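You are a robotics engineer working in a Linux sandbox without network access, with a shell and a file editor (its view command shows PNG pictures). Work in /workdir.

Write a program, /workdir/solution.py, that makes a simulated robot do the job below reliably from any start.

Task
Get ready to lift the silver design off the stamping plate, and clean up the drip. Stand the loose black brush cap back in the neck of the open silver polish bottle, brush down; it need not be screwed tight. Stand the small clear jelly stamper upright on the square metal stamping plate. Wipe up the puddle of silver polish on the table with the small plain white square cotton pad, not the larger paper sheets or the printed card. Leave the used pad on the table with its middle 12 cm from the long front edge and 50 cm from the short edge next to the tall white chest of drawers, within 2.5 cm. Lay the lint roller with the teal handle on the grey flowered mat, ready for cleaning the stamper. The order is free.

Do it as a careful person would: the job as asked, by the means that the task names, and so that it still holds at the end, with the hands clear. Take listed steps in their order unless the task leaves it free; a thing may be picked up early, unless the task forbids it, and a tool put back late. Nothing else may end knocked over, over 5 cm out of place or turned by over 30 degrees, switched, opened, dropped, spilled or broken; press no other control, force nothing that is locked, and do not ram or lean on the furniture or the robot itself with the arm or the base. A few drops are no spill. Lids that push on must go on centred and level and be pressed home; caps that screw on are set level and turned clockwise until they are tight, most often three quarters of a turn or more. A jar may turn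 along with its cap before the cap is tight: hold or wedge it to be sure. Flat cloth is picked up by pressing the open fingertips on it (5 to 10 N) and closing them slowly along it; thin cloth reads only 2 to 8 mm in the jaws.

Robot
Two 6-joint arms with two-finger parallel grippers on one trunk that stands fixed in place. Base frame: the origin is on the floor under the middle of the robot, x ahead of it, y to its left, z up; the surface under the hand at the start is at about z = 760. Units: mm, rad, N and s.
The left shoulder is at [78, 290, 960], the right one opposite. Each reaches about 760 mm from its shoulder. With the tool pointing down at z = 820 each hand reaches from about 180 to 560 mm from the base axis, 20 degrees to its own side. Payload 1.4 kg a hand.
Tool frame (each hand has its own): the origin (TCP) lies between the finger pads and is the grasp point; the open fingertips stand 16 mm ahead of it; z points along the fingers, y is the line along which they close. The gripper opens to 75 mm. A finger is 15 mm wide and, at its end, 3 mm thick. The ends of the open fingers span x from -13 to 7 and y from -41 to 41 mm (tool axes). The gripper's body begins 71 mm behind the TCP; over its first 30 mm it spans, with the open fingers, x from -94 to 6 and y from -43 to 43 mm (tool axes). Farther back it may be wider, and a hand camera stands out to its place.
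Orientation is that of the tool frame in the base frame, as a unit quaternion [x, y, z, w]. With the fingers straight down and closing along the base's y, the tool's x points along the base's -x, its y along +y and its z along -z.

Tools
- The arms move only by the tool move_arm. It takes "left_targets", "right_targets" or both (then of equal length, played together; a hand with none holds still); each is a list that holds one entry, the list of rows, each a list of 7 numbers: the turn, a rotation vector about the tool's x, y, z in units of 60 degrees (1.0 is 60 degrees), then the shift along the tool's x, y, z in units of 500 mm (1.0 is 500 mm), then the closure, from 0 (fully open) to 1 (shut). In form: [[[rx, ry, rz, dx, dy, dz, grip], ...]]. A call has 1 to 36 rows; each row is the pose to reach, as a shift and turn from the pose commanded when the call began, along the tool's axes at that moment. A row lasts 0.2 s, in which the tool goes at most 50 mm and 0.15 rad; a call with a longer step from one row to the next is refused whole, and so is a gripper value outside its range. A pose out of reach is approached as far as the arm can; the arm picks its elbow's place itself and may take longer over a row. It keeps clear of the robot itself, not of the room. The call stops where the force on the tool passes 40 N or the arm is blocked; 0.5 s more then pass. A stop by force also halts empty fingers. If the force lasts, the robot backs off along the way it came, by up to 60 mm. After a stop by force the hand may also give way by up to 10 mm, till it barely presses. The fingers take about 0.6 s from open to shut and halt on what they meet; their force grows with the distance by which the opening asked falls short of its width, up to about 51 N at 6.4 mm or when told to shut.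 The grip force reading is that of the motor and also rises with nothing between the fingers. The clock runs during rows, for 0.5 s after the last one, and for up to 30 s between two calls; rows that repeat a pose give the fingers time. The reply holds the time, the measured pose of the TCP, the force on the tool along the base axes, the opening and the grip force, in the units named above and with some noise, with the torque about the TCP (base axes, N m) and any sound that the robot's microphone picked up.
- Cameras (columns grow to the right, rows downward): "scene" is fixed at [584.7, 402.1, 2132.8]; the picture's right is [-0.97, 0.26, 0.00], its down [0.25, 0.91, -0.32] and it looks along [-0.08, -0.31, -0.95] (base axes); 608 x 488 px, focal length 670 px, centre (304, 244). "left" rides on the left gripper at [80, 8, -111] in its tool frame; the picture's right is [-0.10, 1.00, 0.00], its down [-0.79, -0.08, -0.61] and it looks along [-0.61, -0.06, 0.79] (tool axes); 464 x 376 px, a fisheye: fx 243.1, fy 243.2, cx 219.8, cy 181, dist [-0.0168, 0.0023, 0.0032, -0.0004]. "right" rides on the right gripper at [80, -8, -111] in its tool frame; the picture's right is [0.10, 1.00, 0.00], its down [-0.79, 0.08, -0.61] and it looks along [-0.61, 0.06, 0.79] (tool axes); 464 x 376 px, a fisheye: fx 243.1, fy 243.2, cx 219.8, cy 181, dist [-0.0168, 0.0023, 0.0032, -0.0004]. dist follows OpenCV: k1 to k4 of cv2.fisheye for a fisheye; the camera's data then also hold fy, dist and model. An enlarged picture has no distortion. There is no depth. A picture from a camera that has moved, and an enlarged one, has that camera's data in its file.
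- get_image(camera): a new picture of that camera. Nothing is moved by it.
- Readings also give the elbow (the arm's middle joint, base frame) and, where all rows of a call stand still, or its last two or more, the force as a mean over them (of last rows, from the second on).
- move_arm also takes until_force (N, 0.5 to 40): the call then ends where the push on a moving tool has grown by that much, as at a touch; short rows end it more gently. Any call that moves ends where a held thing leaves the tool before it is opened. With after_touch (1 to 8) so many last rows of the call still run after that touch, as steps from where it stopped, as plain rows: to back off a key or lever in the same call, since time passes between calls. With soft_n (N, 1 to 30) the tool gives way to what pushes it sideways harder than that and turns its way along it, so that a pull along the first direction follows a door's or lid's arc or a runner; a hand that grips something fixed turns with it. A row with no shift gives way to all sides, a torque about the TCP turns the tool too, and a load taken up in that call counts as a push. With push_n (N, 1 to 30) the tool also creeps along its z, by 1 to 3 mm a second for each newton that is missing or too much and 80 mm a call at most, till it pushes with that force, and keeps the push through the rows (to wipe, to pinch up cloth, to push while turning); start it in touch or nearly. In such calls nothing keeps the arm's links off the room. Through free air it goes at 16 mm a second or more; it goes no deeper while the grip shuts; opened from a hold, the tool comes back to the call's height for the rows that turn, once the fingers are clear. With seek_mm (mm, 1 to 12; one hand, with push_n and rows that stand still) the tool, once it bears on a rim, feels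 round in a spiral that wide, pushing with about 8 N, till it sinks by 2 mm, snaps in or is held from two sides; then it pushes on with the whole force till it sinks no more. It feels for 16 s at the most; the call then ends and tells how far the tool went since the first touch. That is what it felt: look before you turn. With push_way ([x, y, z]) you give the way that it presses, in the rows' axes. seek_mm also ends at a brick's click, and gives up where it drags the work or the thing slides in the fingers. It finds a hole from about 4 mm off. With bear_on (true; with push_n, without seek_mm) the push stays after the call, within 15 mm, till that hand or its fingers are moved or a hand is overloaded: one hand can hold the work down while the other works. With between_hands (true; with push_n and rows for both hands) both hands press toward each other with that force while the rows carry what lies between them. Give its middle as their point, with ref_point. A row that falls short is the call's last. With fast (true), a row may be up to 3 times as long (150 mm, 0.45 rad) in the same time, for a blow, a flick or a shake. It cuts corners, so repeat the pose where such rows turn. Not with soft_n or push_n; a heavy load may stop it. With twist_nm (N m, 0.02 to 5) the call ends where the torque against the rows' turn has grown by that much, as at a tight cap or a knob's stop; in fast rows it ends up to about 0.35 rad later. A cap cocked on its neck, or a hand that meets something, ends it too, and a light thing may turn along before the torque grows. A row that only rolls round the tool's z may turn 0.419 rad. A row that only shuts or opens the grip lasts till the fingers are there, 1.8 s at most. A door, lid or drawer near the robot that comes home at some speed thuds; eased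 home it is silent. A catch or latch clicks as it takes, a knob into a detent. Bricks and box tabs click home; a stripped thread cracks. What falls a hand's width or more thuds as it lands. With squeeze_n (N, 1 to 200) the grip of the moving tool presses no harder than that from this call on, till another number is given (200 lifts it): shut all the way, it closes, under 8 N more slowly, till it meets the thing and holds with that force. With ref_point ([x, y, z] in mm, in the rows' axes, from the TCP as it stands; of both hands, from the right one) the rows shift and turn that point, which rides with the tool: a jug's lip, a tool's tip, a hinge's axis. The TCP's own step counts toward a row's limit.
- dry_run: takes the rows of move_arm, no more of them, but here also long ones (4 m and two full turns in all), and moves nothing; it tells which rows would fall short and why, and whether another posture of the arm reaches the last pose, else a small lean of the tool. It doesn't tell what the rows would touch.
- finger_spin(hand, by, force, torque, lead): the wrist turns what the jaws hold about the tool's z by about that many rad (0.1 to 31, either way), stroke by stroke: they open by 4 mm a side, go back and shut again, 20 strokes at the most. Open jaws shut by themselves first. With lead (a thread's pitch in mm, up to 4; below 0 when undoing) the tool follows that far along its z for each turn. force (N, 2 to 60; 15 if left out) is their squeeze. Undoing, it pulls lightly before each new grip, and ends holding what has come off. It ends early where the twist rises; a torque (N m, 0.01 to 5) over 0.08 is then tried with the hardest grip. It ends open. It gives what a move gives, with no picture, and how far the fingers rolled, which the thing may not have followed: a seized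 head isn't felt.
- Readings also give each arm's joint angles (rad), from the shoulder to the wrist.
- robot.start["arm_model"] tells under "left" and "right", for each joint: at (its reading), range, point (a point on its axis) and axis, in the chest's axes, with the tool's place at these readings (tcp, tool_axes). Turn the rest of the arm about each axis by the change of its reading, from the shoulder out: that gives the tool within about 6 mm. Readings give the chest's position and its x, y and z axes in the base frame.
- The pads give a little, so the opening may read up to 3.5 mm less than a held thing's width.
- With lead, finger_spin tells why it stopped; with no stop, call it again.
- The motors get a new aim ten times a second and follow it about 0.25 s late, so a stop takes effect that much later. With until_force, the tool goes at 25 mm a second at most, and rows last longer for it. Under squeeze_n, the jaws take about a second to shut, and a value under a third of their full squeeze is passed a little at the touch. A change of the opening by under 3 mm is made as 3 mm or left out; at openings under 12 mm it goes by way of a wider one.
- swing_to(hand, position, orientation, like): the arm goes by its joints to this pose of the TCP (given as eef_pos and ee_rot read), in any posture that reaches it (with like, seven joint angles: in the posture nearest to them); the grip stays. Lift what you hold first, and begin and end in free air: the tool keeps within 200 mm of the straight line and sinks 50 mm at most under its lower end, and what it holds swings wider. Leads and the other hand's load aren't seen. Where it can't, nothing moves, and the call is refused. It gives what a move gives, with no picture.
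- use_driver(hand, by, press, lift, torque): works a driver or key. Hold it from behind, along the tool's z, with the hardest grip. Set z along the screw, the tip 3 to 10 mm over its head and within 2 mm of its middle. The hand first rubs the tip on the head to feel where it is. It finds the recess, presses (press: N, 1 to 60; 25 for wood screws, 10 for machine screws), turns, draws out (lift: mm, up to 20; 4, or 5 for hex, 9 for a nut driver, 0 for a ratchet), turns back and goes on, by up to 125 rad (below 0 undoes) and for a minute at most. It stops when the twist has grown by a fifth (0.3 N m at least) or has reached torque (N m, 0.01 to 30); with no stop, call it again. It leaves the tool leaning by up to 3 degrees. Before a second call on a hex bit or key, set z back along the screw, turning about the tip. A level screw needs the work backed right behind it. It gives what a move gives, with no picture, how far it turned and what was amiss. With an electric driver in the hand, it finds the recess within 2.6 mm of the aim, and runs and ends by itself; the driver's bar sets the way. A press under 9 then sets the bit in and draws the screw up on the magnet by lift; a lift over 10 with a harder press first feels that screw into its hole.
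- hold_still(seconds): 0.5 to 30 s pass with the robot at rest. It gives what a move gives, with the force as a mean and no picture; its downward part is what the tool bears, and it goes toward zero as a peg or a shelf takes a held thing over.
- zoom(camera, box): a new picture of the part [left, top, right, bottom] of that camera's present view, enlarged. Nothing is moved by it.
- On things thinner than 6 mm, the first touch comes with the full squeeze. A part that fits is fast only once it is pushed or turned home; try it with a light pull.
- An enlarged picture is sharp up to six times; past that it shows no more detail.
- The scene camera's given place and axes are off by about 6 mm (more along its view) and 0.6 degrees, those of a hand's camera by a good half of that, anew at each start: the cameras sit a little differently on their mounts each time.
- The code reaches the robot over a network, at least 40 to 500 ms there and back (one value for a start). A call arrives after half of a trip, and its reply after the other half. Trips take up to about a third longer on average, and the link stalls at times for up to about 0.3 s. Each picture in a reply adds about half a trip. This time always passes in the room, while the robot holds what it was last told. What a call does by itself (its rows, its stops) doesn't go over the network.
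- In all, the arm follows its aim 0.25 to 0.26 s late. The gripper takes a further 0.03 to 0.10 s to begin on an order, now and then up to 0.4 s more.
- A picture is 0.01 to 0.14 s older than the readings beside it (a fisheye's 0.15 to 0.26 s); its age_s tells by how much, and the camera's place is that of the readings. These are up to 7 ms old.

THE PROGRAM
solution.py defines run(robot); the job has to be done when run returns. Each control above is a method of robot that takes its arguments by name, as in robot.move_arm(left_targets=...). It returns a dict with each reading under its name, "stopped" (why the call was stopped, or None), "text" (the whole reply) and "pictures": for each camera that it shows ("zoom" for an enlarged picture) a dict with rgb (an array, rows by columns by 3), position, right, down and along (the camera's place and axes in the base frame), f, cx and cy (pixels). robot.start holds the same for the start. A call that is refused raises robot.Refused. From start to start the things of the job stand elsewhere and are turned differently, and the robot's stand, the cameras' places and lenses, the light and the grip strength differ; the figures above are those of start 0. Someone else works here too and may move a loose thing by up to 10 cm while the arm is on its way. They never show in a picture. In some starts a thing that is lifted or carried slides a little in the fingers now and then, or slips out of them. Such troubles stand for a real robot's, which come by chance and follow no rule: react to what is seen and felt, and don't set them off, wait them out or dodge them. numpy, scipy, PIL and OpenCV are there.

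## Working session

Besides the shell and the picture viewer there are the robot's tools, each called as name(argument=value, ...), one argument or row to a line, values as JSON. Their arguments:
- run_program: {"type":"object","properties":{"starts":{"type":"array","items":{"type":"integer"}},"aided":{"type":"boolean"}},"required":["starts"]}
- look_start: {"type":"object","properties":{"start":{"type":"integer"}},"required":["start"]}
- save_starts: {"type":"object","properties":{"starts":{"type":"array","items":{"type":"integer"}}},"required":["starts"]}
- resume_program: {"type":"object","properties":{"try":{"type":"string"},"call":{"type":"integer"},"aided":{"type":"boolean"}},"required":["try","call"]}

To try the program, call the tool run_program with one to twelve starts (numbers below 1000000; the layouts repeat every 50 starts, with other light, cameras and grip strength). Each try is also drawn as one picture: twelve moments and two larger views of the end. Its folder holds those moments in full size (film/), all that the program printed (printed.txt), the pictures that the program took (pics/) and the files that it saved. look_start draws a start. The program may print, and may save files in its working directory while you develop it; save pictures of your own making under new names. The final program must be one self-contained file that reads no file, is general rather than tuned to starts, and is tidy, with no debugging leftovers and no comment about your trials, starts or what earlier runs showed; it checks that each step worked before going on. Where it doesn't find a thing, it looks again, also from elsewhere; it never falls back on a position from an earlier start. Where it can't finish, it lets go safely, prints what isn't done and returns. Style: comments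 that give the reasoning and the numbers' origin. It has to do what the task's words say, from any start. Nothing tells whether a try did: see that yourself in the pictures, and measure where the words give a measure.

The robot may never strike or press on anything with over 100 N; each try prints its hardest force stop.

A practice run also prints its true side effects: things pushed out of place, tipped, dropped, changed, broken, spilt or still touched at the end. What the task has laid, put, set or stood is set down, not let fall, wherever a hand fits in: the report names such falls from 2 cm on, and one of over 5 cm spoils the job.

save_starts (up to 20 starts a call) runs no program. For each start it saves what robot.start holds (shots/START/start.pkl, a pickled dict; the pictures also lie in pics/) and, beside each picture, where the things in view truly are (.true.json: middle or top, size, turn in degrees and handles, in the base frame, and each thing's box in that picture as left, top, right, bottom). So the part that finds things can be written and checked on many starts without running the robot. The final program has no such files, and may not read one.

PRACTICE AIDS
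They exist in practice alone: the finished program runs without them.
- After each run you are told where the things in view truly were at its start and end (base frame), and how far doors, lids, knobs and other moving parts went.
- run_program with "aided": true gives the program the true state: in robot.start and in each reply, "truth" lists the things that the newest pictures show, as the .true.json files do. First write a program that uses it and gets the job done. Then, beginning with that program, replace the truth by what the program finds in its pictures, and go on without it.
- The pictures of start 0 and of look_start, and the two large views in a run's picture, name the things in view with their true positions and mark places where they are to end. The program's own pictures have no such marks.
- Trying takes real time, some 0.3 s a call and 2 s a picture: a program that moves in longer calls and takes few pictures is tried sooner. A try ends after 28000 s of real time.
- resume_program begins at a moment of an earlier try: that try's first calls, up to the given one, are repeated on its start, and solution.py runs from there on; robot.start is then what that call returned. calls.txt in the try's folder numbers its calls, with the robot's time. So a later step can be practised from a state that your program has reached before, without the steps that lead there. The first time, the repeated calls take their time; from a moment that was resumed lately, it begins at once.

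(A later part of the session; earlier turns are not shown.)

```bash
cd /workdir && cat src/c_arm.py; cat devrun.py dev.py
```

```text
# ---------------------------------------------------------------- arms

# Joint ranges and link lengths as robot.start["arm_model"] gives them (its third joint is fixed).
LOW = np.array([-2.583, -1.536, 0.035, -1.536, 0.035, -2.059])
HIGH = np.array([3.019, 2.059, 3.054, 1.536, 3.107, 2.059])
UPPER_ARM, FOREARM, FOREARM_BEND = 264.0, np.hypot(60, 245), np.arctan2(60, 245)
WRIST_TO_TCP = np.array([44.0, 0.0, 166.3])
OPEN = 75.0
# A finger's outline as its camera sees it, in tool axes, with y counted from the pad.
FINGER = np.array([(-29, 0, -14), (-20.5, 0, 0), (-8, 0, 15.5), (6.5, 0, 15.5), (6.5, 1.9, 15.8), (6.5, 2.3, 15.2),
                   (6.5, 4.3, 4), (6.5, 6.4, -8), (6.5, 7.8, -16)])


class Arm:
    """One arm. Poses given to it and by it are true ones, as the hand camera sees them on the mat.

    The readings differ from the truth mostly by a fixed offset of each joint. These offsets are
    fitted to all sightings so far; what is left of the last sighting is applied near to it.
    """

    # Expected sizes of: joint offsets, the shoulder's place, the links' sag.
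    PRIOR = np.array([0.04] * 6 + [8.0] * 3 + [0.015] * 2)

    def __init__(self, robot, side):
        self.robot, self.side = robot, side
        self.sign = 1.0 if side == "right" else -1.0
        self.reply = robot.start
        self.face(0.0)
        self.closure = 0.0
        self.mat = None
        self.errors = np.zeros(len(self.PRIOR))
        self.sightings = []
        self.rest = None
        self.lens = View(robot.start["pictures"][side])
        p, R = np.array(self.reply[side + "_eef_pos"]), Rotation.from_quat(self.reply[side + "_ee_rot"]).as_matrix()
        self.mount = R.T @ (self.lens.C - p), R.T @ self.lens.R

    # -- readings and kinematics

    def face(self, facing):
        self.facing, self.shoulder = facing, turn(2, facing) @ [60.0, -300.0 * self.sign, 960.0]
        self.anchor()

    def joints(self):
        return np.delete(self.reply[self.side + "_joint angles"], 2)

    def width(self):
        return self.reply[self.side + "_width"]

    def range(self, x):
        """The level distance of places from the shoulder."""
        return np.linalg.norm(x[..., :2] - self.shoulder[:2], axis=-1)

    def links(self, q):
        """Shoulder, elbow, both wrist points, and the tool's place and axes, for joint angles."""
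        R = turn(2, self.facing + self.sign * q[..., 0])
        points = [self.shoulder + R @ [20.0, 0, 0]]
        for joint, link in ((1, [0, 0, UPPER_ARM]), (2, [-60.0, 0, 245]), (3, [0, 0, 74.0])):
            R = R @ turn(1, q[..., joint])
            points.append(points[-1] + R @ link)
        R = R @ turn(0, self.sign * (q[..., 4] - np.pi / 2)) @ turn(2, self.sign * q[..., 5])
        return (*points, points[-1] + R @ WRIST_TO_TCP, R)

    def forward(self, q):
        return self.links(q)[4:]

    def inverse(self, p, R):
        """Joint angles (elbow up) for tool poses, and by how much the arm could stretch farther."""
        x, z = R[..., 0], R[..., 2]
        wrist = p - R @ WRIST_TO_TCP - self.shoulder
        azimuth = np.arctan2(wrist[..., 1], wrist[..., 0])
        out, side = heading(azimuth), heading(azimuth + np.pi / 2)
        pitch = np.arctan2((z * out).sum(-1), z[..., 2]) % (2 * np.pi)
        r = (wrist * out).sum(-1) - 20 - 74 * np.sin(pitch)
        h = wrist[..., 2] - 74 * np.cos(pitch)
        span = np.hypot(r, h)
        bend = np.arccos(np.clip((span ** 2 - UPPER_ARM ** 2 - FOREARM ** 2) / (2 * UPPER_ARM * FOREARM), -1, 1))
        lift = np.arctan2(r, h) - np.arctan2(FOREARM * np.sin(bend), UPPER_ARM + FOREARM * np.cos(bend))
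        x0 = np.cos(pitch)[..., None] * out - np.sin(pitch)[..., None] * UP
        roll = np.arctan2((x * np.cross(z, x0)).sum(-1), (x * x0).sum(-1))
        yaw = -np.arcsin(np.clip((z * side).sum(-1), -1, 1))
        elbow = bend + FOREARM_BEND
        base = (azimuth - self.facing + np.pi) % (2 * np.pi) - np.pi
        q = [self.sign * base, lift, elbow, pitch - lift - elbow, np.pi / 2 + self.sign * yaw, self.sign * roll]
        return np.stack(q, -1), UPPER_ARM + FOREARM - span

    def _offsets(self, q, errors):
        sag = np.zeros_like(q)
        forearm = np.sin(q[..., 1] + q[..., 2] - FOREARM_BEND)
        sag[..., 1] = errors[9] * (np.sin(q[..., 1]) + forearm / 2)
        sag[..., 2] = errors[10] * forearm
        return errors[:6] + sag

    def _modelled(self, q, errors):
        p, R = self.forward(q + self._offsets(q, errors))
        return p + errors[6:9], R

    def _leftover(self, q):
        if self.rest is None:
            return np.zeros(6)
        near, rest = self.rest
        return np.exp(-np.sum((q - near) ** 2, -1) / 0.25)[..., None] * rest

    def true_pose(self, q):
        p, R = self._modelled(q, self.errors)
        rest = self._leftover(q)
        return p + rest[..., :3], spin(rest[..., 3:]) @ R

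    def pose(self):
        return self.true_pose(self.joints())

    def solve(self, p, R):
        """The joint readings at which the tool truly has a pose, and the reach to spare."""
        p = p - self.errors[6:9]
        q, _ = self.inverse(p, R)
        rest = self._leftover(q - self._offsets(q, self.errors))
        q, spare = self.inverse(p - rest[..., :3], spin(-rest[..., 3:]) @ R)
        q = q - self._offsets(q, self.errors)
        bend = q[..., 2] - FOREARM_BEND  # the controller, too, must take the elbow for bent
        return q, np.minimum(spare, (UPPER_ARM + FOREARM) * bend * np.abs(bend) / 8)

    def toward(self, p, lean, roll=0.0):
        """Joint angles with the fingers leaning outward at a place, or as near to it as the arm gets."""
        out = unit((p - self.shoulder) * [1, 1, 0])
        R = leaning(np.arctan2(out[1], out[0]), lean) @ turn(2, roll)
        q, spare = self.solve(p - np.arange(0, 400, 10)[:, None] * out, R)
        return q[np.argmax(spare > 6)]

    # -- the hand camera

    def _camera(self, p, R):
        return p + R @ self.mount[0], R @ self.mount[1]

    def find_fingers(self):
        """Corrects the camera's place on the hand by the outlines of the open fingers."""
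        p, R = self.pose()
        view = self.enlarged(p + np.array([[6, 39, 15], [6, -39, 15]]) @ R.T, 14).placed(*self.mount)
        finger = polyline(FINGER, 4) + [0, self.width() / 2, 0]
        offset = np.zeros(3)
        for blur, reach, step, halvings in ((3, 12, 1, 0), (1.2, 1, 0.25, 1)):
            edges = Edges(view, blur)
            offset, score = search(lambda v: edges.score([v[:, None] + finger * [1, s, 1] for s in (1, -1)]),
                                   offset, [reach] * 3, [step] * 3, halvings)
        if score > 0.55:
            self.mount = self.mount[0] - offset, self.mount[1]
        return score > 0.55

    def camera(self):
        return self.lens.placed(*self._camera(*self.pose()))

    def picture(self):
        picture = self.robot.get_image(camera=self.side)["pictures"][self.side]
        return View(picture).placed(*self._camera(*self.pose()))

    def enlarged(self, points, margin=8):
        """An enlarged picture of the part of the view that holds the points."""
        camera = self.camera()
        uv = camera.pixels(points)
        half = max((np.ptp(uv, axis=0) / 2).max() + margin, 40)
        middle = (uv.min(0) + uv.max(0)) / 2
        box = np.concatenate([np.maximum(middle - half, 0), np.minimum(middle + half, camera.size)])
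        if (box[2:] - box[:2]).min() < 20:
            raise Trouble("the place to look at is out of the hand camera's view")
        view = View(self.robot.zoom(camera=self.side, box=box.tolist())["pictures"]["zoom"])
        return view.placed(camera.C, camera.R)

    def locate(self):
        """Finds the hand's true pose over the mat. Returns the picture, or None if it did not."""
        self.reply = self.robot.hold_still(seconds=0.5)
        picture = self.picture()
        view = self.mat.locate(picture, 12) if self.sightings else None
        view = view or self.mat.locate(picture, 36)  # 6 degrees and 20 mm at the worst
        if view is None:
            return None
        q = self.joints()
        self.sightings = [s for s in self.sightings if np.abs(s[0] - q).max() > 0.04] + [(q, view.C, view.R)]
        qs, Cs, Rs = map(np.array, zip(*self.sightings))

        def misses(errors):  # the joints' play is about 1.5 mm and 0.3 degrees
            C, R = self._camera(*self._modelled(qs, errors))
            turns = rotvec(R @ Rs.transpose(0, 2, 1))
            return np.concatenate([(C - Cs).ravel() / 1.5, turns.ravel() / 0.005, errors / self.PRIOR])

        self.errors = least_squares(misses, self.errors, x_scale=self.PRIOR, loss="soft_l1", f_scale=2).x
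        R = view.R @ self.mount[1].T
        p_model, R_model = self._modelled(q, self.errors)
        self.rest = q, np.concatenate([view.C - R @ self.mount[0] - p_model, rotvec(R @ R_model.T)])
        return view

    # -- motion

    def anchor(self):
        """Counts the aim, which the readings do not tell, from where the arm now rests."""
        self.aim = self.forward(self.joints())

    def droop(self):
        """How far the tool hangs below its aim."""
        return self.aim[0][2] - self.forward(self.joints())[0][2]

    def play(self, poses, opening=None, **options):
        """Sends poses (as the readings count them), a row each."""
        if opening is not None:
            self.closure = float(np.clip(1 - opening / OPEN, 0, 1))
        for first in range(0, len(poses), 36):
            p0, R0 = self.aim
            part = poses[first:first + 36]
            rows = [[*(rotvec(R0.T @ R) / (np.pi / 3)), *(R0.T @ (p - p0) / 500), self.closure] for p, R in part]
            self.reply = self.robot.move_arm(**{self.side + "_targets": [np.array(rows).tolist()]}, **options)
            self.aim = part[-1]
            if self.reply["stopped"] or "out of reach" in self.reply["text"]:
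                self.anchor()
                raise Trouble(f"the {self.side} arm was stopped: {self.reply['stopped'] or 'out of reach'}")

    @staticmethod
    def feasible(stations):
        """The elbow stays bent, 5 mm short of full reach, where the controller is still steady.

        Shoulder and wrist make up for that, so that only reach is lost.
        """
        stations = np.asarray(stations)
        lacking = np.maximum(FOREARM_BEND + 0.28 - stations[..., 2:3], 0)
        return np.clip(stations + lacking * [0, -0.5, 1, -0.5, 0, 0], LOW + 0.005, HIGH - 0.005)

    def rows(self, stations, step):
        """Poses along straight lines in joint space, from the present aim through the stations."""
        poses, q0 = [], self.inverse(*self.aim)[0]
        for q1 in stations:
            p, R = self.forward(np.linspace(q0, q1, 21))
            longest = max(np.linalg.norm(np.diff(p, axis=0), axis=1).max() / step,
                          np.linalg.norm(rotvec(R[1:] @ R[:-1].transpose(0, 2, 1)), axis=1).max() / 0.13)
            count = max(1, int(np.ceil(20 * longest)))
            poses += zip(*self.forward(np.linspace(q0, q1, count + 1)[1:]))
            q0 = q1
        return poses

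    def swing(self, stations, step=40, opening=None):
        """A move through free air that ends with a dying wiggle.

        The wiggle frees the joints of their friction's lag (up to 10 mm), so that the arm rests
        where it is aimed.
        """
        stations, wiggle = self.feasible(stations), np.array([1, 1, -1, 1.5, 1.5, 1.5]) * 0.014
        ending = [np.clip(stations[-1] + a * wiggle, LOW, HIGH) for a in (1, -0.8, 0.6, -0.4, 0.2, 0)]
        self.play(self.rows(stations, step) + [self.forward(q) for q in ending], opening)
        self.anchor()

    def glide(self, stops, step=2.5, R=None, **options):
        """Goes through true places near by, at step mm a row, and turns to R if that is far off.

        The aim keeps the lead that it has on the tool, so the joints' friction costs nothing as long
        as they keep their direction. A turn reverses some of them, and spoils the place by 2 mm.
        """
        p, axes = self.pose()
        turning = rotvec((axes if R is None else R) @ axes.T)
        turning *= np.linalg.norm(turning) > 0.035
        path = np.vstack([p, stops])
        lengths = np.linalg.norm(np.diff(path, axis=0, prepend=path[:1]), axis=1).cumsum()
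        parts = np.linspace(0, 1, int(max(lengths[-1] / step, np.linalg.norm(turning) / 0.03)) + 2)
        points = np.stack([np.interp(parts * lengths[-1], lengths, c) for c in path.T], 1)
        q, _ = self.solve(points, spin(parts[:, None] * turning) @ axes)
        self.play(list(zip(*self.forward(self.feasible(self.inverse(*self.aim)[0] + q[1:] - q[0])))), **options)

    def approach(self, p, R):
        self.glide(p, R=R)
        self.locate()

    def nudge(self, target, point=np.zeros(3)):
        """Takes a point of the tool (in its axes) to a place near by; returns how it is seen to miss.

        Only the base, the shoulder and the wrist's pitch move, which hardly turns the tool. The
        elbow's friction would swallow 2 degrees at each change of direction.
        """
        steps = np.eye(6)[[0, 1, 3]]
        p, R = self.true_pose(self.joints() + 1e-3 * np.vstack([np.zeros(6), steps]))
        places = p + R @ point
        change = 1e-3 * np.linalg.solve((places[1:] - places[0]).T, target - places[0]) @ steps
        self.play(self.rows([self.feasible(self.inverse(*self.aim)[0] + change)], 2.5))
        self.locate()
        p, R = self.pose()
        return p + R @ point - target

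    def settle(self, p, within, tries=3):
        """Nudges the hand to a place, till it is seen within so many mm of it, level and in height."""
        for _ in range(tries):
            miss = self.nudge(p)
            if np.linalg.norm(miss[:2]) < within[0] and abs(miss[2]) < within[1]:
                return
        if np.linalg.norm(miss) > 7:
            raise Trouble(f"the {self.side} hand does not get to where it is sent")

    def rise(self, height):
        """The aim goes 8 mm farther than the tool is to, for the play of the joints as they reverse."""
        p = self.pose()[0]
        self.glide([raised(self, p, h) + 8 * UP for h in (10, height)], 6)

    def withdraw(self):
        """Goes up, as far as it can reach, and parks."""
        p, R = self.pose()
        with contextlib.suppress(Trouble):
            self.rise(50)
        with contextlib.suppress(Trouble):
            self.swing([self.solve(raised(self, p, 130), R)[0]])
        self.park()

    def jaws(self, opening, **options):
        self.play([self.aim] * 3, opening, **options)
        return self.width()

    def aside(self, x, y, azimuth):
        """Joint angles for a high place, fingers down; x ahead of the robot, y and azimuth to the arm's side."""
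        p = turn(2, self.facing) @ [x, -y * self.sign, 1005.0]
        return self.inverse(p, leaning(self.facing - azimuth * self.sign, 0.0))[0]

    def park(self):
        """Goes where the arm hides nothing from the scene camera."""
        thrice(lambda: self.swing([self.aside(300, 400, 0.5), self.aside(130, 490, 1.22)]))
"""development wrapper: the sources plus logging"""
import sys,time,traceback; sys.path.insert(0,'/workdir')
import dev,numpy as np
M=dev.load();np.set_printoptions(precision=1,suppress=True,linewidth=200)
LOG=open('log.txt','w');ST={}
def log(*a): print(f"[{ST['r'].n if 'r' in ST else 0}]",*a,file=LOG,flush=True)
def wrap(owner,name,after=None,before=None):
    f=getattr(owner,name)
    def g(*a,**k):
        if before: before(*a,**k)
        r=f(*a,**k)
        if after: after(r,*a,**k)
        return r
    setattr(owner,name,g)
def fit_after(r,shape,view,x,reach,edges=None):
    if edges is None and view.C[2]<1500:
        log('   fit',shape.name,'moved',r[0][:2]-x[:2],np.degrees(r[0][2:]-x[2:]),f'score {r[1]:.2f} reach {reach} camz {view.C[2]:.0f}');dev.keep('fit',view,name=shape.name,x0=x,x=r[0],score=r[1],n=ST['r'].n,reach=reach)
wrap(M.Shape,'fit',fit_after)
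def seek_before(S,shape,plan): pass
def survey_after(r,S,mat,*a):
    c=mat.centre;log('SURVEY',' | '.join(f"{k.name[4:]} {np.r_[v[:2]-c[:2],np.degrees(v[2:])]}" for k,v in S.places.items()),'stands',len(S.stands),'puddles',[len(p) for p in S.puddles(S.wide)],'scores',ST.pop('sc',''))
    for v in mat.views: dev.keep('mat',v,centre=c,yaw=mat.yaw,n=ST['r'].n)
    dev.keep('wideplan',S.wide.view,n=ST['r'].n)
wrap(M.Survey,'__init__',survey_after)
def find_after(r,shape,plan,*a):
    if r: ST['sc']=ST.get('sc','')+f" {shape.name.split()[-1] if shape is not M.CAPPED else 'capped'} "+'/'.join(f'{s:.2f}' for x,s in [r[0]]+[q for q in r if np.linalg.norm(q[0][:2]-r[0][0][:2])>20][:1])
wrap(M.Shape,'find',find_after);wrap(M.Roller,'find',find_after)
def errand_after(r,e,arms,survey,*a):
    R=M.compose(e.goal,e.grip)[1];log('ERRAND',e.SHAPE.name,e.arm.side,f'cost {e.cost:.1f} lean at place {np.degrees(np.arccos(-R[2,2])):.0f}','grip',e.grip[0],'goal',e.goal[0]-survey.mat.centre,f'{np.degrees(np.arctan2(e.goal[1][1,0],e.goal[1][0,0])):.0f}')
wrap(M.Errand,'__init__',errand_after)
wrap(M.PadSlide,'__init__',lambda r,e,*a:log('PADSLIDE',e.arm.side,f'cost {e.cost:.1f}',np.array(e.stops)))
def settle_before(a,*x): ST['n0']=ST['r'].n
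wrap(M.Arm,'settle',lambda r,a,p,*x:log(f'  settle x{(ST["r"].n-ST["n0"])//3} z {p[2]:.0f}',a.pose()[0]-p),settle_before)
wrap(M.Arm,'approach',lambda r,a,p,R:log(f'  approach z {p[2]:.0f}',a.pose()[0]-p,f'{np.degrees(np.linalg.norm(M.rotvec(a.pose()[1]@R.T))):.1f}deg'))
wrap(M.Arm,'locate',lambda r,a:r is None and log('   no locate at',a.pose()[0]))
wrap(M.Arm,'find_fingers',lambda r,a:r or log('no fingers'))
wrap(M.Arm,'jaws',lambda r,a,o,**k:log('  jaws',o,r))
wrap(M.Errand,'travel',lambda r,e,b:log('  travelled, height',round(e.arm.pose()[0][2]-M.compose(e.base,e.grip)[0][2]),'w',e.arm.width()))
def truth_of(e):
    T=[t for t in ST['r'].last.get('truth') or [] if 'centre' in t];c=e.arm.mat.centre;o=''
    for t in T:
        if t['name']=='flowered work mat': ST['off']=np.r_[c[:2]-t['centre'][:2],0]
    return {t['name']:t for t in sorted(T,key=lambda t:t['centre'][1])}
def grip_before(e,*o): ST['g']=e.grip
def grip_after(view,e,*o):
    p,R=ST['g'];q,Q=e.grip;a=M.rotvec(R.T@Q)[1];log('   grip slip',Q.T@(p-q),f'{np.degrees(a):.1f} q {ST.get("q",0):.2f} w {e.arm.width()}')
    dev.keep('grip',view,name=e.SHAPE.name,taken=ST['g'],grip=e.grip,mount=e.arm.mount,n=ST['r'].n,x=e.x,bottle=getattr(e,'bottle',None),truth=truth_of(e),pose=e.arm.pose())
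wrap(M.Errand,'look_at_grip',grip_after,grip_before)
wrap(M,'search',lambda r,*a:ST.update(q=r[1]))
def cap_truth(e):
    T=truth_of(e)
    if 'polish brush cap' in T and 'silver stamping polish' in T:
        L=[t for t in ST['r'].last['truth'] if t['name']=='polish brush cap' and 'centre' in t];b=T['silver stamping polish'];c=min(L,key=lambda t:np.linalg.norm(np.subtract(t['centre'],b['centre'])))
        return f"true {M.turn(2,e.arm.facing)@(np.array(c['centre'])-[*b['centre'][:2],0])} tilt {c['tilt']} bottle {b['centre']}"
    return ''
def steer_after(r,e,s,h,*b):
    d=e.where(32)-e.where(31);log(f'  steer s {s:.0f} h {h:.0f} miss',r,f'tilt {np.degrees(np.arccos(-d[2])):.1f} | mid',e.where(30.5)+[0,0,808.5],cap_truth(e))
wrap(M.CapErrand,'steer',steer_after)
wrap(M.CapErrand,'hover',lambda r,e,s,*b:log(f' HOVER {s:.0f} after {(ST["r"].n-ST["n0"])//3} at',e.where(s),cap_truth(e)),settle_before)
wrap(M.CapErrand,'look_at_lean',lambda r,e:log(f' LEAN {e.lean} q {ST["q"]:.2f}',cap_truth(e)))
wrap(M.CapPinch,'__init__',lambda r,e,*a:log('CAPPINCH',e.arm.side,f'cost {e.cost:.1f}',e.lean))
wrap(M.PadSlide,'press',lambda r,e:log('  pressed',e.arm.pose()[0]-e.over(0)[0]))
wrap(M.PadSlide,'slide',lambda r,e,stop,w:log('  slid, pad off',e.x[:2]-stop,'hand off pad',e.arm.pose()[0]-e.over(0)[0],'F',e.arm.reply[e.arm.side+'_contact_force']))
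wrap(M.PadSlide,'clings',lambda r,e,p:log('  clings',r,'lift',e.arm.camera().C-p.C))
def edge_after(r,view,start,out,*a):
    log('  edge',start,out,r);view.C[2]<1500 and dev.keep('edge',view)
wrap(M,'table_edge',edge_after)
def goal_after(r,j):
    d=j.mat.local(M.at_height(r,761))-[-298,-250];log('PAD GOAL error',d);ST['goal']=d
wrap(M.Job,'find_pad_goal',lambda r,j:'goal' in ST or goal_after(r,j))
import json;OPT=json.load(open('/workdir/opts.json'))
M.Job.TRIES=OPT.get('tries',2)
for k in OPT.get('skip',[]): setattr(M.Job,k,lambda j:True)
if OPT.get('force'):
    hov=M.CapErrand.hover
    def forced(e,s,off=0.0):
        if s==M.CAP_LENGTH and 'forced' not in ST:
            ST['forced']=1;hov(e,s);off=OPT['force']*M.heading(float(e.bottle[0]*7.3))[:2];log('FORCED',off);e.steer(s,3,off);e.steer(s,3,off);return
        return hov(e,s,off)
    M.CapErrand.hover=forced
M.print=lambda *a:(log(*a),print(*a))
def run(robot):
    robot=ST['r']=dev.Rec(robot);t=time.time()
    try: M.run(robot)
    except Exception: log(traceback.format_exc());print(traceback.format_exc()[-900:])
    print('calls',robot.n,'time',robot.last.get('time'),f'real {time.time()-t:.0f}s','goal err',ST.get('goal'))
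if hasattr(M,'MatSlide'):
    wrap(M.MatSlide,'__init__',lambda r,e,arms,S,way:log('MATSLIDE',e.arm.side,'spot',S.mat.local(e.p),'way',way,'centre',S.mat.centre,np.degrees(S.mat.yaw)))
    wrap(M.MatSlide,'run',lambda r,e:log('  mat slid, hand',e.arm.pose()[0]-e.p,'F',e.arm.reply[e.arm.side+'_contact_force']))
    wrap(M.Mat,'refresh',lambda r,m,*a,**k:log('  mat at',m.centre,f'{np.degrees(m.yaw):.1f}'))
"""development helpers: build, record and replay"""
import glob,pickle,os,json,numpy as np
from PIL import Image
def source(): return ''.join(open(f).read() for f in sorted(glob.glob('/workdir/src/*.py')))
def load():
    import types,sys
    open('/tmp/built_%d.py'%os.getpid(),'w').write(source())
    m=types.ModuleType('main');exec(compile(source(),'/tmp/built_%d.py'%os.getpid(),'exec'),m.__dict__);return m
def strip(r):
    r=dict(r);r['pictures']={k:{a:b for a,b in v.items() if a!='rgb'} for k,v in r.get('pictures',{}).items()};return r
class Rec:
    def __init__(s,robot):
        if 'scene' not in robot.start.get('pictures',{}) or 'left' not in robot.start['pictures']:
            st=dict(robot.hold_still(seconds=.5));st['pictures']={c:robot.get_image(camera=c)['pictures'][c] for c in ('scene','left','right')};robot.start=st
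        s.r=robot;s.start=robot.start;s.Refused=robot.Refused;s.f=open('calls.pkl','wb');pickle.dump(('start',{},strip(robot.start)),s.f);s.n=0;s.last=robot.start
    def __getattr__(s,name):
        def call(**kw):
            r=getattr(s.r,name)(**kw);s.n+=1;s.last=r;pickle.dump((name,kw,strip(r)),s.f);s.f.flush();return r
        return call
def calls(run):
    out=[];f=open(f'/workdir/runs/{run}/calls.pkl','rb')
    while True:
        try: out.append(pickle.load(f))
        except EOFError: return out
_idx={}
def index(run,C):
    if run not in _idx:
        fs=sorted((f for f in os.listdir(f'/workdir/runs/{run}/pics') if f.endswith('.png') and f[0].isdigit()),key=lambda f:int(f.split('_')[0]))
        nums=sorted({int(f.split('_')[0]) for f in fs})
        ns=[n for n,c in enumerate(C) if c[2]['pictures']]
        _idx[run]=dict(zip(ns,nums))
    return _idx[run]
def reply(run,n,C=None):
    C=C or calls(run);r=dict(C[n][2]);i=index(run,C)
    r['pictures']={k:dict(v,rgb=np.array(Image.open(f'/workdir/runs/{run}/pics/{i[n]:03d}_{k}.png').convert('RGB'))) for k,v in r['pictures'].items()};return r
def rgb(run,n,C=None): return list(reply(run,n,C)['pictures'].values())[0]['rgb']
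class End(BaseException): pass
class Replay:
    class Refused(Exception): pass
    def __init__(s,run): s.run=run;s.C=calls(run);s.n=0;s.start=s.last=reply(run,0,s.C)
    def __getattr__(s,name):
        def call(**kw):
            s.n+=1
            if s.n>=len(s.C) or s.C[s.n][0]!=name: raise End(s.n,name)
            s.last=reply(s.run,s.n,s.C);return s.last
        return call
def things(r):
    T={}
    for o in r['truth']:
        if o['name']=='polish brush cap' and 'polish brush cap' in T and o['tilt']<30: continue
        T[o['name']]=o
    return T
def keep(tag,view,**extra):
    with open('views.pkl','ab') as f: pickle.dump((tag,dict(view.__dict__),extra),f)
def views(run,M):
    out=[];f=open(f'/workdir/runs/{run}/views.pkl','rb')
    while True:
        try: t,d,e=pickle.load(f)
        except EOFError: return out
        v=M.View.__new__(M.View);v.__dict__.update(d);v.tag=t;v.extra=e;out.append(v)
```

```bash
cd /workdir && cat t124.py; cat feas.py | head -40; ls runs | awk -F_ '{print $1}' | uniq -c | tail -22; grep -n "def polyline" -A8 src/a_core.py; grep -n "blocks" src/e_things.py
```

```text
"clearance along a slide, from the kept wide plan"
import dev,sys,numpy as np,cv2
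from PIL import Image
M=dev.load();np.set_printoptions(precision=0,suppress=True,linewidth=200)
run,n=sys.argv[1],int(sys.argv[2]);V=dev.views(run,M)
w=[v for v in V if v.tag=='wideplan' and v.extra['n']==n][0];m=[v for v in V if v.tag=='mat' and v.extra['n']==n][0]
mat=M.Mat.__new__(M.Mat);mat.centre,mat.yaw=m.extra['centre'],m.extra['yaw']
S=M.Survey.__new__(M.Survey);S.mat=mat;S.places={};S.wide=M.Plan([w],M.at_height(mat.centre+[-130,40,0],760),(320,500),1.0)
cl=S._clutter();im=S.wide.view.rgb.copy()
for (d,top),col in zip(cl,((0,255,0),(255,0,0),(0,0,255))):
    k=d(S.wide.points)<=0.5;im[k&~M.ndimage.binary_erosion(k)]=col
places=M.lifted(np.array([[345.5,279.8],[346,67.8]]),777.5);balls=M.hand_shape(type('A',(),{'mount':(np.array([80,-8,-111.]),)})(),24.)
for az in (-30,-15,0,15):
    P=M.polyline(places,15);print(az,M.clearance(balls,P,np.tile(M.leaning(np.radians(az),0.),(len(P),1,1)),cl))
from scipy.spatial.transform import Rotation as Ro
C=dev.calls(run);R=Ro.from_quat(C[695][2]['right_ee_rot']).as_matrix();print('azimuth',np.degrees(np.arctan2(-R[1,0],-R[0,0]))+45,'eye',w.C-mat.centre)
for b in ((-93,-255),(-83,-315),(-23,-260)):
    u=S.wide.view.pixels(M.at_height(mat.centre+[*b,0],760)).astype(int);cv2.circle(im,tuple(map(int,u)),14,(255,255,0),1)
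Image.fromarray(cv2.resize(im[250:600,0:400],None,fx=2,fy=2)).save('v/b.png')
from lib import *
from tools import *
def hand_balls(h,w):
    out=[]
    # fingers: (z, x from, thickness)
    for z,x0,t in ((14.5,-8,3),(8,-13,4),(0,-19,5),(-10,-26,7),(-20,-34,11),(-32,-47,16),(-45,-62,22),(-57,-85,27)):
        r=t/2
        for x in np.linspace(6-min(r,5),x0+min(r,5),max(2,int((6-x0)/max(t,6))+1)):
            for s in (1,-1): out.append((x,s*(w/2+r),z,r,0))
    for x in np.linspace(-4,-87,5):
        for y in np.linspace(-1,1,5)*max(38,w/2+18): out.append((x,y,-72,11,1));out.append((x,y*.8,-86,11,1))
    for z in (-110,-135,-165,-200): out.append((-44,0,z,34 if z>-150 else 40,1))
    y=-8.5*SIGN[h]
    for x in np.arange(-10,80,10): out.append((x,y,-123,6,2))
    out.append((87,y,-121,18,2))
    return np.array(out)
def obstacles(m,bot,st):
    o=[(m[0]+a,m[1]+b,17,796) for a,b in ((-115,115),(-108,170),(-48,175),(-98,255),(-93,315),(-38,255),(-33,315))]
    o+=[(m[0]+a,m[1]+b,14,829) for a,b in ((-93,-255),(-83,-315),(-23,-260),(-13,-315),(-78,-380))]
    if bot is not None: o+=[(bot[0],bot[1],14,795),(bot[0],bot[1],7,808)]
    if st is not None: o+=[(st[0],st[1],17,820)]
    return np.array(o,float)
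def clear(h,p,R,w,obs):
    B=hand_balls(h,w);P=p[:,None]+np.einsum('nij,kj->nki',R,B[:,:3]);r=B[:,3]
    tab=P[...,2]-r-761
    tip=tab[:,B[:,2]>5].min(1);tab=(tab+np.maximum(0,(B[:,2]+60)/6))[:,B[:,2]<=5].min(1)
    d=np.full(len(p),99.)
    for x,y,rr,top in obs:
        a=np.maximum(np.hypot(P[...,0]-x,P[...,1]-y)-rr,0);b=np.maximum(P[...,2]-top,0)
        d=np.minimum(d,(np.hypot(a,b)-r).min(1))
    return tip,tab,d
def layouts():
  for s in range(30):
    T={}
    for c in ['scene','left','right']:
        for o in json.load(open(f'shots/{s}/pics/000_{c}.true.json'))['things']: T[o['name']]=o
    yield s,np.array(T['flowered work mat']['centre']),np.array(T['silver stamping polish']['centre']),np.array(T['jelly stamper']['centre'])
def frames(b,u,th,ps):
    # b brush dir, u = "down" side perpendicular; tool z = cos th * b + sin th * u'
    v=np.cross(b,u);up=np.cos(ps)[:,None]*u+np.sin(ps)[:,None]*v
      8 047
     10 048
      8 049
      6 050
      8 051
      9 052
      8 053
     10 054
     10 055
     10 056
      2 057
      6 058
      1 059
      6 061
      7 062
     10 063
      4 064
      7 065
      3 066
     10 067
     10 068
      2 069
20:    def blocks(self, x):
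76:    def blocks(self, x):
176:    def blocks(self, x):
219:    def blocks(self, x):
```

```bash
cd /workdir && cat src/e_things.py; sed -n 1,250p src/g_errand.py
```

```text
# ---------------------------------------------------------------- the things' shapes

def lifted(x, z):
    return np.stack([x[..., 0], x[..., 1], z + 0 * x[..., 0]], -1)


class Shape:
    """A kind of thing, known by its outline. Its place is x, y and, unless it is round, a heading.

    The least scores lie between those of the real thing and of the best look-alike on this table.
    """

    headings = ()

    def __init__(self, name, least, least_close):
        self.name, self.least, self.least_close = name, least, least_close

    def blocks(self, x):
        return []

    def fit(self, view, x, reach, edges=None):
        """The place within reach mm of x that fits a view best, and its score."""
        size = np.linalg.norm(lifted(x, MAT_Z) - view.C) / view.f[0]  # mm a pixel
        scale = np.array([1, 1, 1 / self.radius])[:len(x)]
        coarse = max(0.8, reach / 8)
        for blur, step, halvings in ((max(coarse / size, 1.2), coarse, 0), (1.3, coarse / 2, 2)):
            seen = edges or Edges(view, blur)
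            x, score = search(lambda x: seen.score(self.lines(x, view.C)), x,
                              np.minimum(reach, [99, 99, 6 * step][:len(x)]) * scale, step * scale, halvings)
            reach = 2 * step
        return x, score

    def find(self, plan, count=8, expected=None):
        """The likeliest places in a plan, with their scores, the best first.

        Where a hand has just left the thing, a fainter outline will do: the soaked pad is as dull
        as the table, and the plate's pattern shines through the stamper.
        """
        best, which = np.full_like(plan.relief, -9), np.zeros(plan.relief.shape, np.uint8)
        for index, scan in enumerate(self.scans(plan)):
            which[scan > best] = index
            best = np.maximum(best, scan)
        cue = self.cue(plan)
        if expected is not None:
            cue += self.least / 2 * (np.linalg.norm(plan.points[..., :2] - expected[:2], axis=-1) < 15)
        scores, found = best + cue, []
        for _ in range(count):
            row, column = k = np.unravel_index(scores.argmax(), scores.shape)
            cv2.circle(scores, (int(column), int(row)), int(6 / plan.step), -9.0, -1)
            start = np.append(plan.points[k][:2], self.headings[which[k]:][:1])
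            x, score = self.fit(plan.view, start, 0.8, plan)
            found.append((x, self.judge(plan, x, score + cue[k])))
        return sorted(found, key=lambda f: -f[1])

    def scans(self, plan):
        return (plan.scan(self.lines(np.array([0, 0, angle]), 1e4 * UP)) for angle in self.headings)

    def cue(self, plan):
        """A map of what speaks against a place apart from its outline; 0 where nothing does."""
        return np.zeros_like(plan.relief)

    def judge(self, plan, x, score):
        return score


class Upright(Shape):
    """A round thing that stands; its rings are (radius, z)."""

    def __init__(self, name, least, least_close, rings, tiers):
        super().__init__(name, least, least_close)
        self.rings, self.tiers = rings, tiers
        self.radius = max(radius for radius, _ in rings)

    def blocks(self, x):
        return [block(x, radius, top) for radius, top in self.tiers]

    def lines(self, x, eye):
        return [arc(lifted(x, z), UP, radius, eye) for radius, z in self.rings]

    def scans(self, plan):
        return [np.mean([plan.scan([ring]) for ring in self.lines(np.zeros(2), np.array([1.0, 0, 1e4]))], 0)]


class Stamper(Upright):
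    WAIST = np.interp(np.linspace(0, 5, 21), range(6), [14.7, 14.2, 13.8, 14.2, 15.1, 15.9])[:, None]

    def lines(self, x, eye):
        """A hand camera looks at it slantwise, and so also sees its waist."""
        waist = flanks(lifted(x, 766.0), lifted(x, 796.0), self.WAIST, eye, len(self.WAIST))
        return super().lines(x, eye) + waist * bool(eye[2] < 1500)

    def cue(self, plan):
        """Its rings are faint, but its head is milky: nothing in it is as dark as the bare mat."""
        darkest = cv2.erode(plan.blurred(plan.relief, 1.0), disc(10 / plan.step))
        return plan.overhead(np.clip(darkest, 0, 0.2), 812.0) - 0.2


class Glass(Shape):
    """The open bottle as a hand camera sees it, slantwise; arcs are (radius, z, first and last angle, points)."""

    radius = 13.75

    def __init__(self, least_close, arcs):
        super().__init__("the open bottle", None, least_close)
        self.arcs = arcs

    def lines(self, x, eye):
        return [arc(lifted(x, z), UP, radius, eye, *span) for radius, z, *span in self.arcs]


class UnderCap(Glass):
    """What the cap and the fingers leave in sight of it: arcs that face the picture's lower edge."""

    def __init__(self, view):
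        super().__init__(0.29, [(5.9, 805.7, -1.1, 1.1, 9), (5.9, 798.2, -1.1, 1.1, 9), (12.1, 789.5, -1, 1, 21),
                                (13.5, 761.7, -1, 1, 17)])
        self.down = at_height(view.R[:, 1], 0)

    def lines(self, x, eye):
        return super().lines(x, eye + 300 * self.down)


class Square(Shape):
    headings = np.radians(np.arange(0, 90, 3.0))

    def __init__(self, name, least, least_close, side, z):
        super().__init__(name, least, least_close)
        self.radius, self.z = side / 2, z

    def lines(self, x, eye):
        out = [heading(x[..., 2] + k * np.pi / 2)[..., None, :] * self.radius for k in range(5)]
        middle = lifted(x, self.z)[..., None, :]
        return [middle + out[k] + np.linspace(-0.9, 0.9, 21)[:, None] * out[k + 1] for k in range(4)]


class Plate(Square):
    def cue(self, plan):
        """A sheet's corner has two of its sides, but is plain; the plate is etched all over, or mirrors a lamp."""
        detail = np.abs(plan.blurred(plan.relief, 0.4) - plan.blurred(plan.relief, 1.0))
        detail += plan.view.rgb.min(2) > 1.15 * np.percentile(plan.view.rgb.min(2), 94)  # whiter than paper
        busy = np.minimum(plan.blurred(np.minimum(detail, 0.04), 3) / 0.02, 1)
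        return 0.8 * (plan.blurred(busy, 12) - 1)

    def judge(self, plan, x, score):
        """It may be as grey as the mat; still its tint differs by 2 per cent along all four sides."""
        middle, rgb = lifted(x, self.z), plan.blurred(plan.view.rgb, 0.6)
        sides = np.array(self.lines(x, plan.view.C)) - middle
        inside, outside = (np.percentile(plan.view.sample(middle + k * sides, rgb), 25, axis=1) for k in (0.92, 1.1))
        step = np.log((inside + 12) / (outside + 12))
        step -= 0.9 * step.mean(1, keepdims=True)  # shadows and the mat's flowers make steps of brightness
        return score - 0.25 * max(1 - np.linalg.norm(step, axis=1).min() / 0.02, 0)


CAP_RADIUS, CAP_LENGTH, BRUSH_END = 8.15, 32.0, 61.0  # the last counts from the cap's top


def cap_lines(top, axis, eye):
    """The outline of the cap and its stem; axis points from its top to the brush."""
    mouth = top + CAP_LENGTH * axis
    return [*flanks(top, mouth, CAP_RADIUS, eye, 17), arc(top + 0.8 * axis, axis, 8.0, eye, 1.2, 5.08, 11),
            arc(mouth, axis, CAP_RADIUS, eye, -1.3, 1.3, 11), *flanks(mouth + 3 * axis, mouth + 16 * axis, 2.0, eye, 6)]


class LyingCap(Shape):
    """Its place is that of the middle of its body, which is black and has no pattern."""

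    headings = np.radians(np.arange(0, 360, 6.0))
    radius, z = CAP_LENGTH / 2, MAT_Z + 9

    def lines(self, x, eye):
        axis = heading(x[..., 2])
        return cap_lines(lifted(x, self.z) - self.radius * axis, axis, eye)

    def blocks(self, x):
        return [block(x, 0, self.z + CAP_RADIUS, (self.radius, CAP_RADIUS))]

    def cue(self, plan):
        dark = plan.blurred(plan.relief < -0.35, 4)
        return plan.overhead(np.minimum(dark, 0.6), self.z) - 0.6

    def judge(self, plan, x, score):
        along = plan.along(grid(lifted(x, self.z + 3), (13, 6), 1.0, x[2]).transpose(1, 0, 2))
        return score + along.mean() + 2 * np.minimum(along, 0).mean()  # its shading runs lengthwise

    def stem(self, plan, x):
        """Over 1.5 where a bright strip with two clear edges goes on from the body; elsewhere mostly under 0.7."""
        strip = grid(lifted(x, self.z) + 25 * heading(x[2]), (7, 4), 0.5, x[2]).transpose(1, 0, 2)
        edges = plan.along(strip).mean(1)
        bright = np.percentile(plan.view.sample(strip, plan.relief), 15, axis=1)
        return edges[:8].max() + edges[9:].max() + bright[4:13].max()

    def find(self, plan, count=8, expected=None):
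        """Its body fits either way round, so the stem decides."""
        found = [(way, score + 0.1 * self.stem(plan, way))
                 for x, score in super().find(plan, count, expected) for way in (x, x + [0, 0, np.pi])]
        return sorted(found, key=lambda f: -f[1])


class Roller(Shape):
    """Its heading points from the handle to the roll; its place is where the two meet."""

    radius, z = 106.5, TABLE_Z + 23
    ROLL_RADIUS, ROLL_END = 23.0, 103.0
    HANDLE = ((-104, 7.0), (-88, 11.0), (-60, 10.4), (-14, 7.6))  # place along it, radius

    def lines(self, x, eye):
        middle, axis = lifted(x, self.z), heading(x[..., 2])
        side = unit(np.cross(axis, eye - middle))[..., None, :]
        places = np.linspace(-104, -14, 25)[:, None]
        spine = middle[..., None, :] + places * axis[..., None, :]
        radii = np.interp(places, *zip(*self.HANDLE))
        ends = [middle + s * axis for s in (2.0, self.ROLL_END)]
        return [spine + radii * side, spine - radii * side, arc(middle - 106 * axis, axis, 5.5, eye, 1.6, 4.7, 5),
                *flanks(*ends, self.ROLL_RADIUS, eye, 13),
                *(arc(end, axis, self.ROLL_RADIUS, eye, -1.3, 1.3, 15) for end in ends)]

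    def blocks(self, x):
        return [block(x, 0, self.z + 23, (56, self.ROLL_RADIUS), 50), block(x, 0, self.z + 11, (53, 11), -53)]

    def find(self, plan, count=8, expected=None):
        """Tries each long teal patch as the handle, either way round."""
        hue, saturation, _ = cv2.split(cv2.cvtColor(cv2.GaussianBlur(plan.view.rgb, (0, 0), 1), cv2.COLOR_RGB2HSV))
        teal = plan.overhead(np.uint8((np.abs(hue - 94.0) < 14) & (saturation > 75)), self.z)
        labels, count = ndimage.label(broad(teal, 3 / plan.step))
        found = []
        for label in range(1, count + 1):
            xy = plan.points[labels == label][:, :2]
            _, spread, (along, _) = np.linalg.svd(xy - xy.mean(0), full_matrices=False)
            length, width = np.sqrt(12 / len(xy)) * spread
            if 70 < length < 135 and 12 < width < 32:
                for axis in (along, -along):
                    start = xy.mean(0) + axis * ((xy - xy.mean(0)) @ axis).min() + self.radius * axis
                    found.append(self.fit(plan.view, np.append(start, np.arctan2(axis[1], axis[0])), 8))
        return sorted(found, key=lambda f: -f[1])


NECK_Z, SEATED_Z = 808.5, 834.2  # the bottle's rim, and the top of the cap in its place
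STRAIGHT = 6.0  # the cap's top is nearer than this to the bottle's axis only in its place
RIM, BODY = [(4.125, NECK_Z), (5.625, NECK_Z)], [(12.75, 787), (13.75, 762.25)]
# The rim, the thread, the lower end of the bore, the polish, the shoulder and the foot.
NECK = Glass(0.33, RIM + [(5.9, 805.7, -2.2, 2.2, 24), (4.0, 797.4, 1.9, 4.4, 14), (12.1, 789.5),
                          (13.6, 791.5, 1.4, 4.9, 19), (13.5, 761.7, -1.2, 1.2, 17)])
BOTTLE = Upright("the open bottle", 0.42, 0.3, RIM + BODY, [(14, 795), (7, NECK_Z)])
CAPPED = Upright("the capped bottle", 0.42, 0.3, [(8.0, SEATED_Z - 0.8)] + BODY, [(14, 795), (8.2, SEATED_Z)])
STAMPER = Stamper("the stamper", 0.22, 0.23, [(14.9, 761.5), (16.7, 799.5), (16.6, 804.25), (13.1, 816)], [(17, 819)])
NAIL_STAND = Upright("a nail stand", 0.42, 0.3, [(15.85, 762), (11.25, 762)], [(17, 796)])
PLATE = Plate("the plate", 0.28, 0.18, 59.4, MAT_Z + 1)
PAD = Square("the cotton pad", 0.6, 0.12, 55, TABLE_Z + 2)
CAP = LyingCap("the brush cap", 0.68, 0.25)
ROLLER = Roller("the lint roller", 0.55, 0.25)


# ---------------------------------------------------------------- moving a thing

def frame(x):
    """The origin (on the floor) and axes of a thing at a place."""
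    return lifted(x, 0.0), turn(2, x[..., 2] if x.shape[-1] > 2 else 0 * x[..., 0])


def compose(outer, inner):
    return outer[0] + (outer[1] @ inner[0][..., None])[..., 0], outer[1] @ inner[1]


def pick_out(arrays, index):
    return tuple(a[index] for a in arrays)


def sight(arm, shape, x, reach):
    """A thing's place as the hand camera shows it, within reach mm of x."""
    points = np.concatenate(shape.lines(x, arm.camera().C))
    view = arm.enlarged(points, 10 + 2 * reach) if shape.radius < 20 else arm.picture()
    x, score = max((shape.fit(view, x, r) for r in {min(reach, 3), reach}), key=lambda fit: fit[1])
    if score < shape.least_close * (1 if reach > 3 else 0.75):  # a narrow search has fewer look-alikes
        raise Trouble(f"{shape.name} is not where it was")
    return x


class Errand:
    """Takes a thing from its place to a goal, with the arm and the grip that suit both ends.

    A grip is a pose of the tool in the thing's own frame, a goal is a place for that frame; grips()
    and goals() give many of each, with their costs. BALLS is the thing's shape in its frame.
    """

    PLUMB = 10.0  # the last part of the way down, which has to be vertical
    PARTING = 50.0  # the opening for letting go; the hand sways by some millimetres as it rises
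    SLIDE = 18.0  # how far the thing may slide between the pads and still be held
    DOUBT = (0.05, 0.05, 0.08, 0.1)  # against a slide across, between and along the line of sight, and a turn

    def __init__(self, arms, survey):
        self.survey, self.x = survey, survey[self.SHAPE]
        self.obstacles = survey.obstacles(without=self.SHAPE)
        self.targets, self.holding = self.goals(), False
        options = []
        for arm in arms:
            *grips, cost = self.grips(arm)
            picks = compose(frame(self.x), grips)
            cost = cost + stretch(arm, *picks)
            ok = np.isfinite(cost)
            cost[ok] += crowding(arm, *pick_out(picks, ok), self.OPENING, self.obstacles)
            best = np.argsort(cost)[:min(np.isfinite(cost).sum(), 400000 // max(len(self.targets[2]), 400))]
            options.append((*self.pair(arm, pick_out(grips, best), cost[best], frame(self.x)), arm))
        self.cost, self.grip, self.goal, self.arm = min(options, key=lambda option: option[0])
        if not np.isfinite(self.cost):
            raise Trouble(f"neither arm can take {self.SHAPE.name} to its place")

    def pair(self, arm, grips, cost, start):
        """The cheapest grip and goal, after their cost. Less turning of the joints is better."""
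        *goals, extra = self.targets
        if not len(cost) or not len(extra):
            return np.inf, None, None
        i, j = combinations(np.arange(len(cost)), np.arange(len(extra)))
        places = compose(pick_out(goals, j), pick_out(grips, i))
        way = arm.solve(*places)[0] - arm.solve(*compose(start, grips))[0][i]
        cost = cost[i] + extra[j] + stretch(arm, *places, self.PLUMB) + 0.06 * (way ** 2).sum(-1)
        total, k = cheapest(cost, lambda k: crowding(arm, *pick_out(places, k), self.PARTING, self.obstacles,
                                                     self.PLUMB))
        return total, pick_out(grips, i[k]), pick_out(goals, j[k])

    def run(self):
        self.base = frame(self.x)  # the frame over which the hand is
        self.take()
        self.carry()
        self.deliver()

    def over(self, height):
        p, R = compose(self.base, self.grip)
        return raised(self.arm, p, height), R

    def come_over(self):
        arm = self.arm
        arm.swing([arm.aside(300, 400, 0.5), arm.solve(*self.over(130))[0], arm.solve(*self.over(70))[0]],
                  opening=self.OPENING)
        arm.locate()

    def take(self):
        arm = self.arm
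        self.come_over()
        for height, reach in ((35, 12), (16, 3)):
            self.x = sight(arm, self.SHAPE, self.x, reach)
            self.base = frame(self.x)
            arm.approach(*self.over(height))
        arm.settle(self.over(7)[0], (2, 4))
        arm.settle(self.over(0)[0], (3, 1.2))
        self.grasp()

    def grasp(self):
        arm = self.arm
        self.holding = True
        arm.jaws(0, squeeze_n=self.SQUEEZE)
        self.check_hold()
        arm.locate()
        (p, R), (aimed, axes) = arm.pose(), compose(self.base, self.grip)
        self.regrip((p - aimed) @ axes * [1, 0, 1], rotvec(axes.T @ R)[1])  # closing centres it in y

    def regrip(self, shift, angle):
        """Notes that the tool has shifted on the thing, and turned about the line between its pads."""
        p, R = self.grip
        self.grip = p + R @ shift, R @ turn(1, angle)

    def check_hold(self):
        if not self.WIDTH[0] < self.arm.width() < self.WIDTH[1]:
            raise Trouble(f"{self.SHAPE.name} is not in the fingers as it should be")

    def outline(self, eye):
        return self.SHAPE.lines(0 * self.x, eye)

    def misleading(self, turns):
        """For turns in the fingers, whether the outline would fit the picture for a wrong reason."""
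        return False

    def look_at_grip(self, *others):
        """Follows a slide or turn between the pads. Returns the picture, which also shows others."""
        self.check_hold()
        arm, (p, R), eye = self.arm, self.grip, self.arm.mount[0]
        lines = [(line - p) @ R for line in self.outline(p + R @ eye)]
        here, axes = arm.pose()
        points = np.concatenate([here + np.concatenate(lines) @ axes.T, *others])
        view = arm.enlarged(points, 22) if np.ptp(arm.camera().pixels(points), axis=0).max() < 200 else arm.picture()
        along = unit(-eye * [1, 0, 1])
        ways = np.array([np.cross([0, 1, 0], along), [0, 1, 0], along])

        def score(v):  # faint outlines have look-alikes, so a change has to fit clearly better
            moved = [line @ turn(1, -v[:, 3]) + (v[:, :3] @ ways)[:, None] for line in lines]
            change = (v / [2.0, 0.7, 2.0, 0.06]) ** 2
            return edges.score(moved) - (change / (1 + change)) @ self.DOUBT - self.misleading(v[:, 3])

        starts = [np.zeros(4)]  # the coarse search can miss thin outlines, so "no change" is refined, too
        for blur, reach, step, halvings in ((0.6, [self.SLIDE, 0, self.SLIDE, 0.6], [0.7, 1, 3, 0.03], 0),
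                                            (0.2, [0.8, 0.8, 3, 0.03], [0.2, 0.2, 1, 0.01], 2)):
            edges = Edges(view.placed(*arm.mount), max(1.2, blur * view.f[0] / 140))  # blur is in mm
            slip, quality = max((search(score, x, reach, step, halvings) for x in starts), key=lambda fit: fit[1])
            starts.append(slip)
        if quality > 0.8 * self.SHAPE.least_close:  # the fingers hide a part
            self.regrip(-turn(1, -slip[3]) @ (slip[:3] @ ways), -slip[3])
        return view

    def travel(self, base):
        """Carries the thing to over another frame, as low as is clear, so that a slip does no harm."""
        arm, (p, R) = self.arm, self.grip
        load = np.column_stack([(self.BALLS[:, :3] - p) @ R, self.BALLS[:, 3]])
        balls = np.vstack([hand_shape(arm, self.WIDTH[1]), load])
        ends = [compose(b, self.grip) for b in (self.base, base)]
        heights = (26, 33, 42, 52, 65, 80, 100, 130)
        ways = [[arm.solve(raised(arm, p, height), R)[0] for p, R in ends] for height in heights]
        poses = [arm.true_pose(np.linspace(*q, 40)) for q in ways]  # the arm may hang 8 mm below these
        gaps = np.array([clearance(balls, p - 8 * UP, R, self.obstacles + [TABLE]).min() for p, R in poses])
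        k = np.argmax(gaps > min(7, gaps.max() - 1))
        arm.rise(max(self.over(heights[k])[0][2] - arm.pose()[0][2], 10))
        self.check_hold()
        self.base = base
        droop = max(arm.droop() - 5, 0) * UP  # up to 25 mm at full reach; the swing's end wins back 5
        arm.swing([arm.solve(raised(arm, p, heights[k]) + droop, R)[0] for p, R in ends], step=25)
        arm.locate()

    def carry(self):
        for _ in range(3):
            self.travel((self.goal[0] + (self.PLUMB - 10) * UP, self.goal[1]))
            before = self.grip
            self.look_at_grip()
            if np.linalg.norm(rotvec(before[1].T @ self.grip[1])) < 0.12:
                return
            cost, _, goal = self.pair(self.arm, [a[None] for a in self.grip], np.zeros(1), self.base)
            if not np.isfinite(cost):
                break
            self.goal = goal
        raise Trouble(f"{self.SHAPE.name} has turned in the fingers")

    def deliver(self):
        self.set_down()

    def set_down(self):
        """Lowers the thing till it is aimed 2 mm into what it stands on; the soft arm takes that up.

        A hand that stays higher than that twice has met the ground early.
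        """
        self.arm.approach(*self.over(12))
        self.look_at_grip()
        self.arm.settle(self.over(6)[0], (3, 4), 5)
        for _ in range(2):
            if self.arm.nudge(self.over(-2)[0])[2] < 3:
                break
        self.let_go()

    def let_go(self):
        self.arm.jaws(self.PARTING)
        self.holding = False

    def release(self):
        """Puts back what is still in the fingers."""
        if self.holding:
            self.PARTING = self.OPENING
            with contextlib.suppress(Trouble):
                self.travel(frame(self.x))
                self.set_down()
        if self.holding:
            self.let_go()


def rod(places, radii, z):
    return np.array([(s, 0, z, r) for s, r in np.broadcast(places, radii)], float)


def upright_grips(z):
    """Grips round a standing thing at a height.

    The hand reaches farthest with the pads' ends, and leaning till its camera is just over the mat.
    """
    azimuth, lean, short = combinations(np.radians(np.arange(0, 360, 7.5)), np.radians(np.r_[-50:60:5, 60, 62:68]),
                                        [0.0, 7.0, 11.0, 14.0, 16.0, 18.0])
    R = leaning(azimuth, lean)
    return z * UP - short[:, None] * (R[..., 2] - UP / 5), R, lean ** 2 + (short / 8) ** 2


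class BottleErrand(Errand):
    """Moves the bottle, open or capped, without turning it; wish gives a cost for places on the mat."""

    OPENING, SQUEEZE, WIDTH = 48.0, 20, (21, 31)
    BALLS = np.array([(0, 0, z, radius) for z, radius in ((775, 15), (787, 15), (806, 10), (826, 10))], float)

    def __init__(self, arms, survey, shape, wish):
        self.SHAPE, self.wish = shape, wish
        super().__init__(arms, survey)

    def grips(self, arm):
        return upright_grips(782.0)

    def look_at_grip(self):
        """Glass shows too faintly to follow a slide; the soft arm takes one up as it sets the bottle down."""
        self.check_hold()

    def goals(self):
        places = grid(at_height(self.survey.mat.centre, 0), MAT_HALF, 4.0, self.survey.mat.yaw).reshape(-1, 3)
        room = self.survey.bare_mat(self.SHAPE)(places) - self.SHAPE.radius
        way = np.linalg.norm(places[:, :2] - self.x, axis=1)
        cost = np.where(room > 5, self.wish(places[:, :2]) + way / 100 + 3 * np.exp(-room / 20), np.inf)
        best = np.argsort(cost)[:400]
        return places[best], turn(2, np.zeros(len(best))), cost[best]
```

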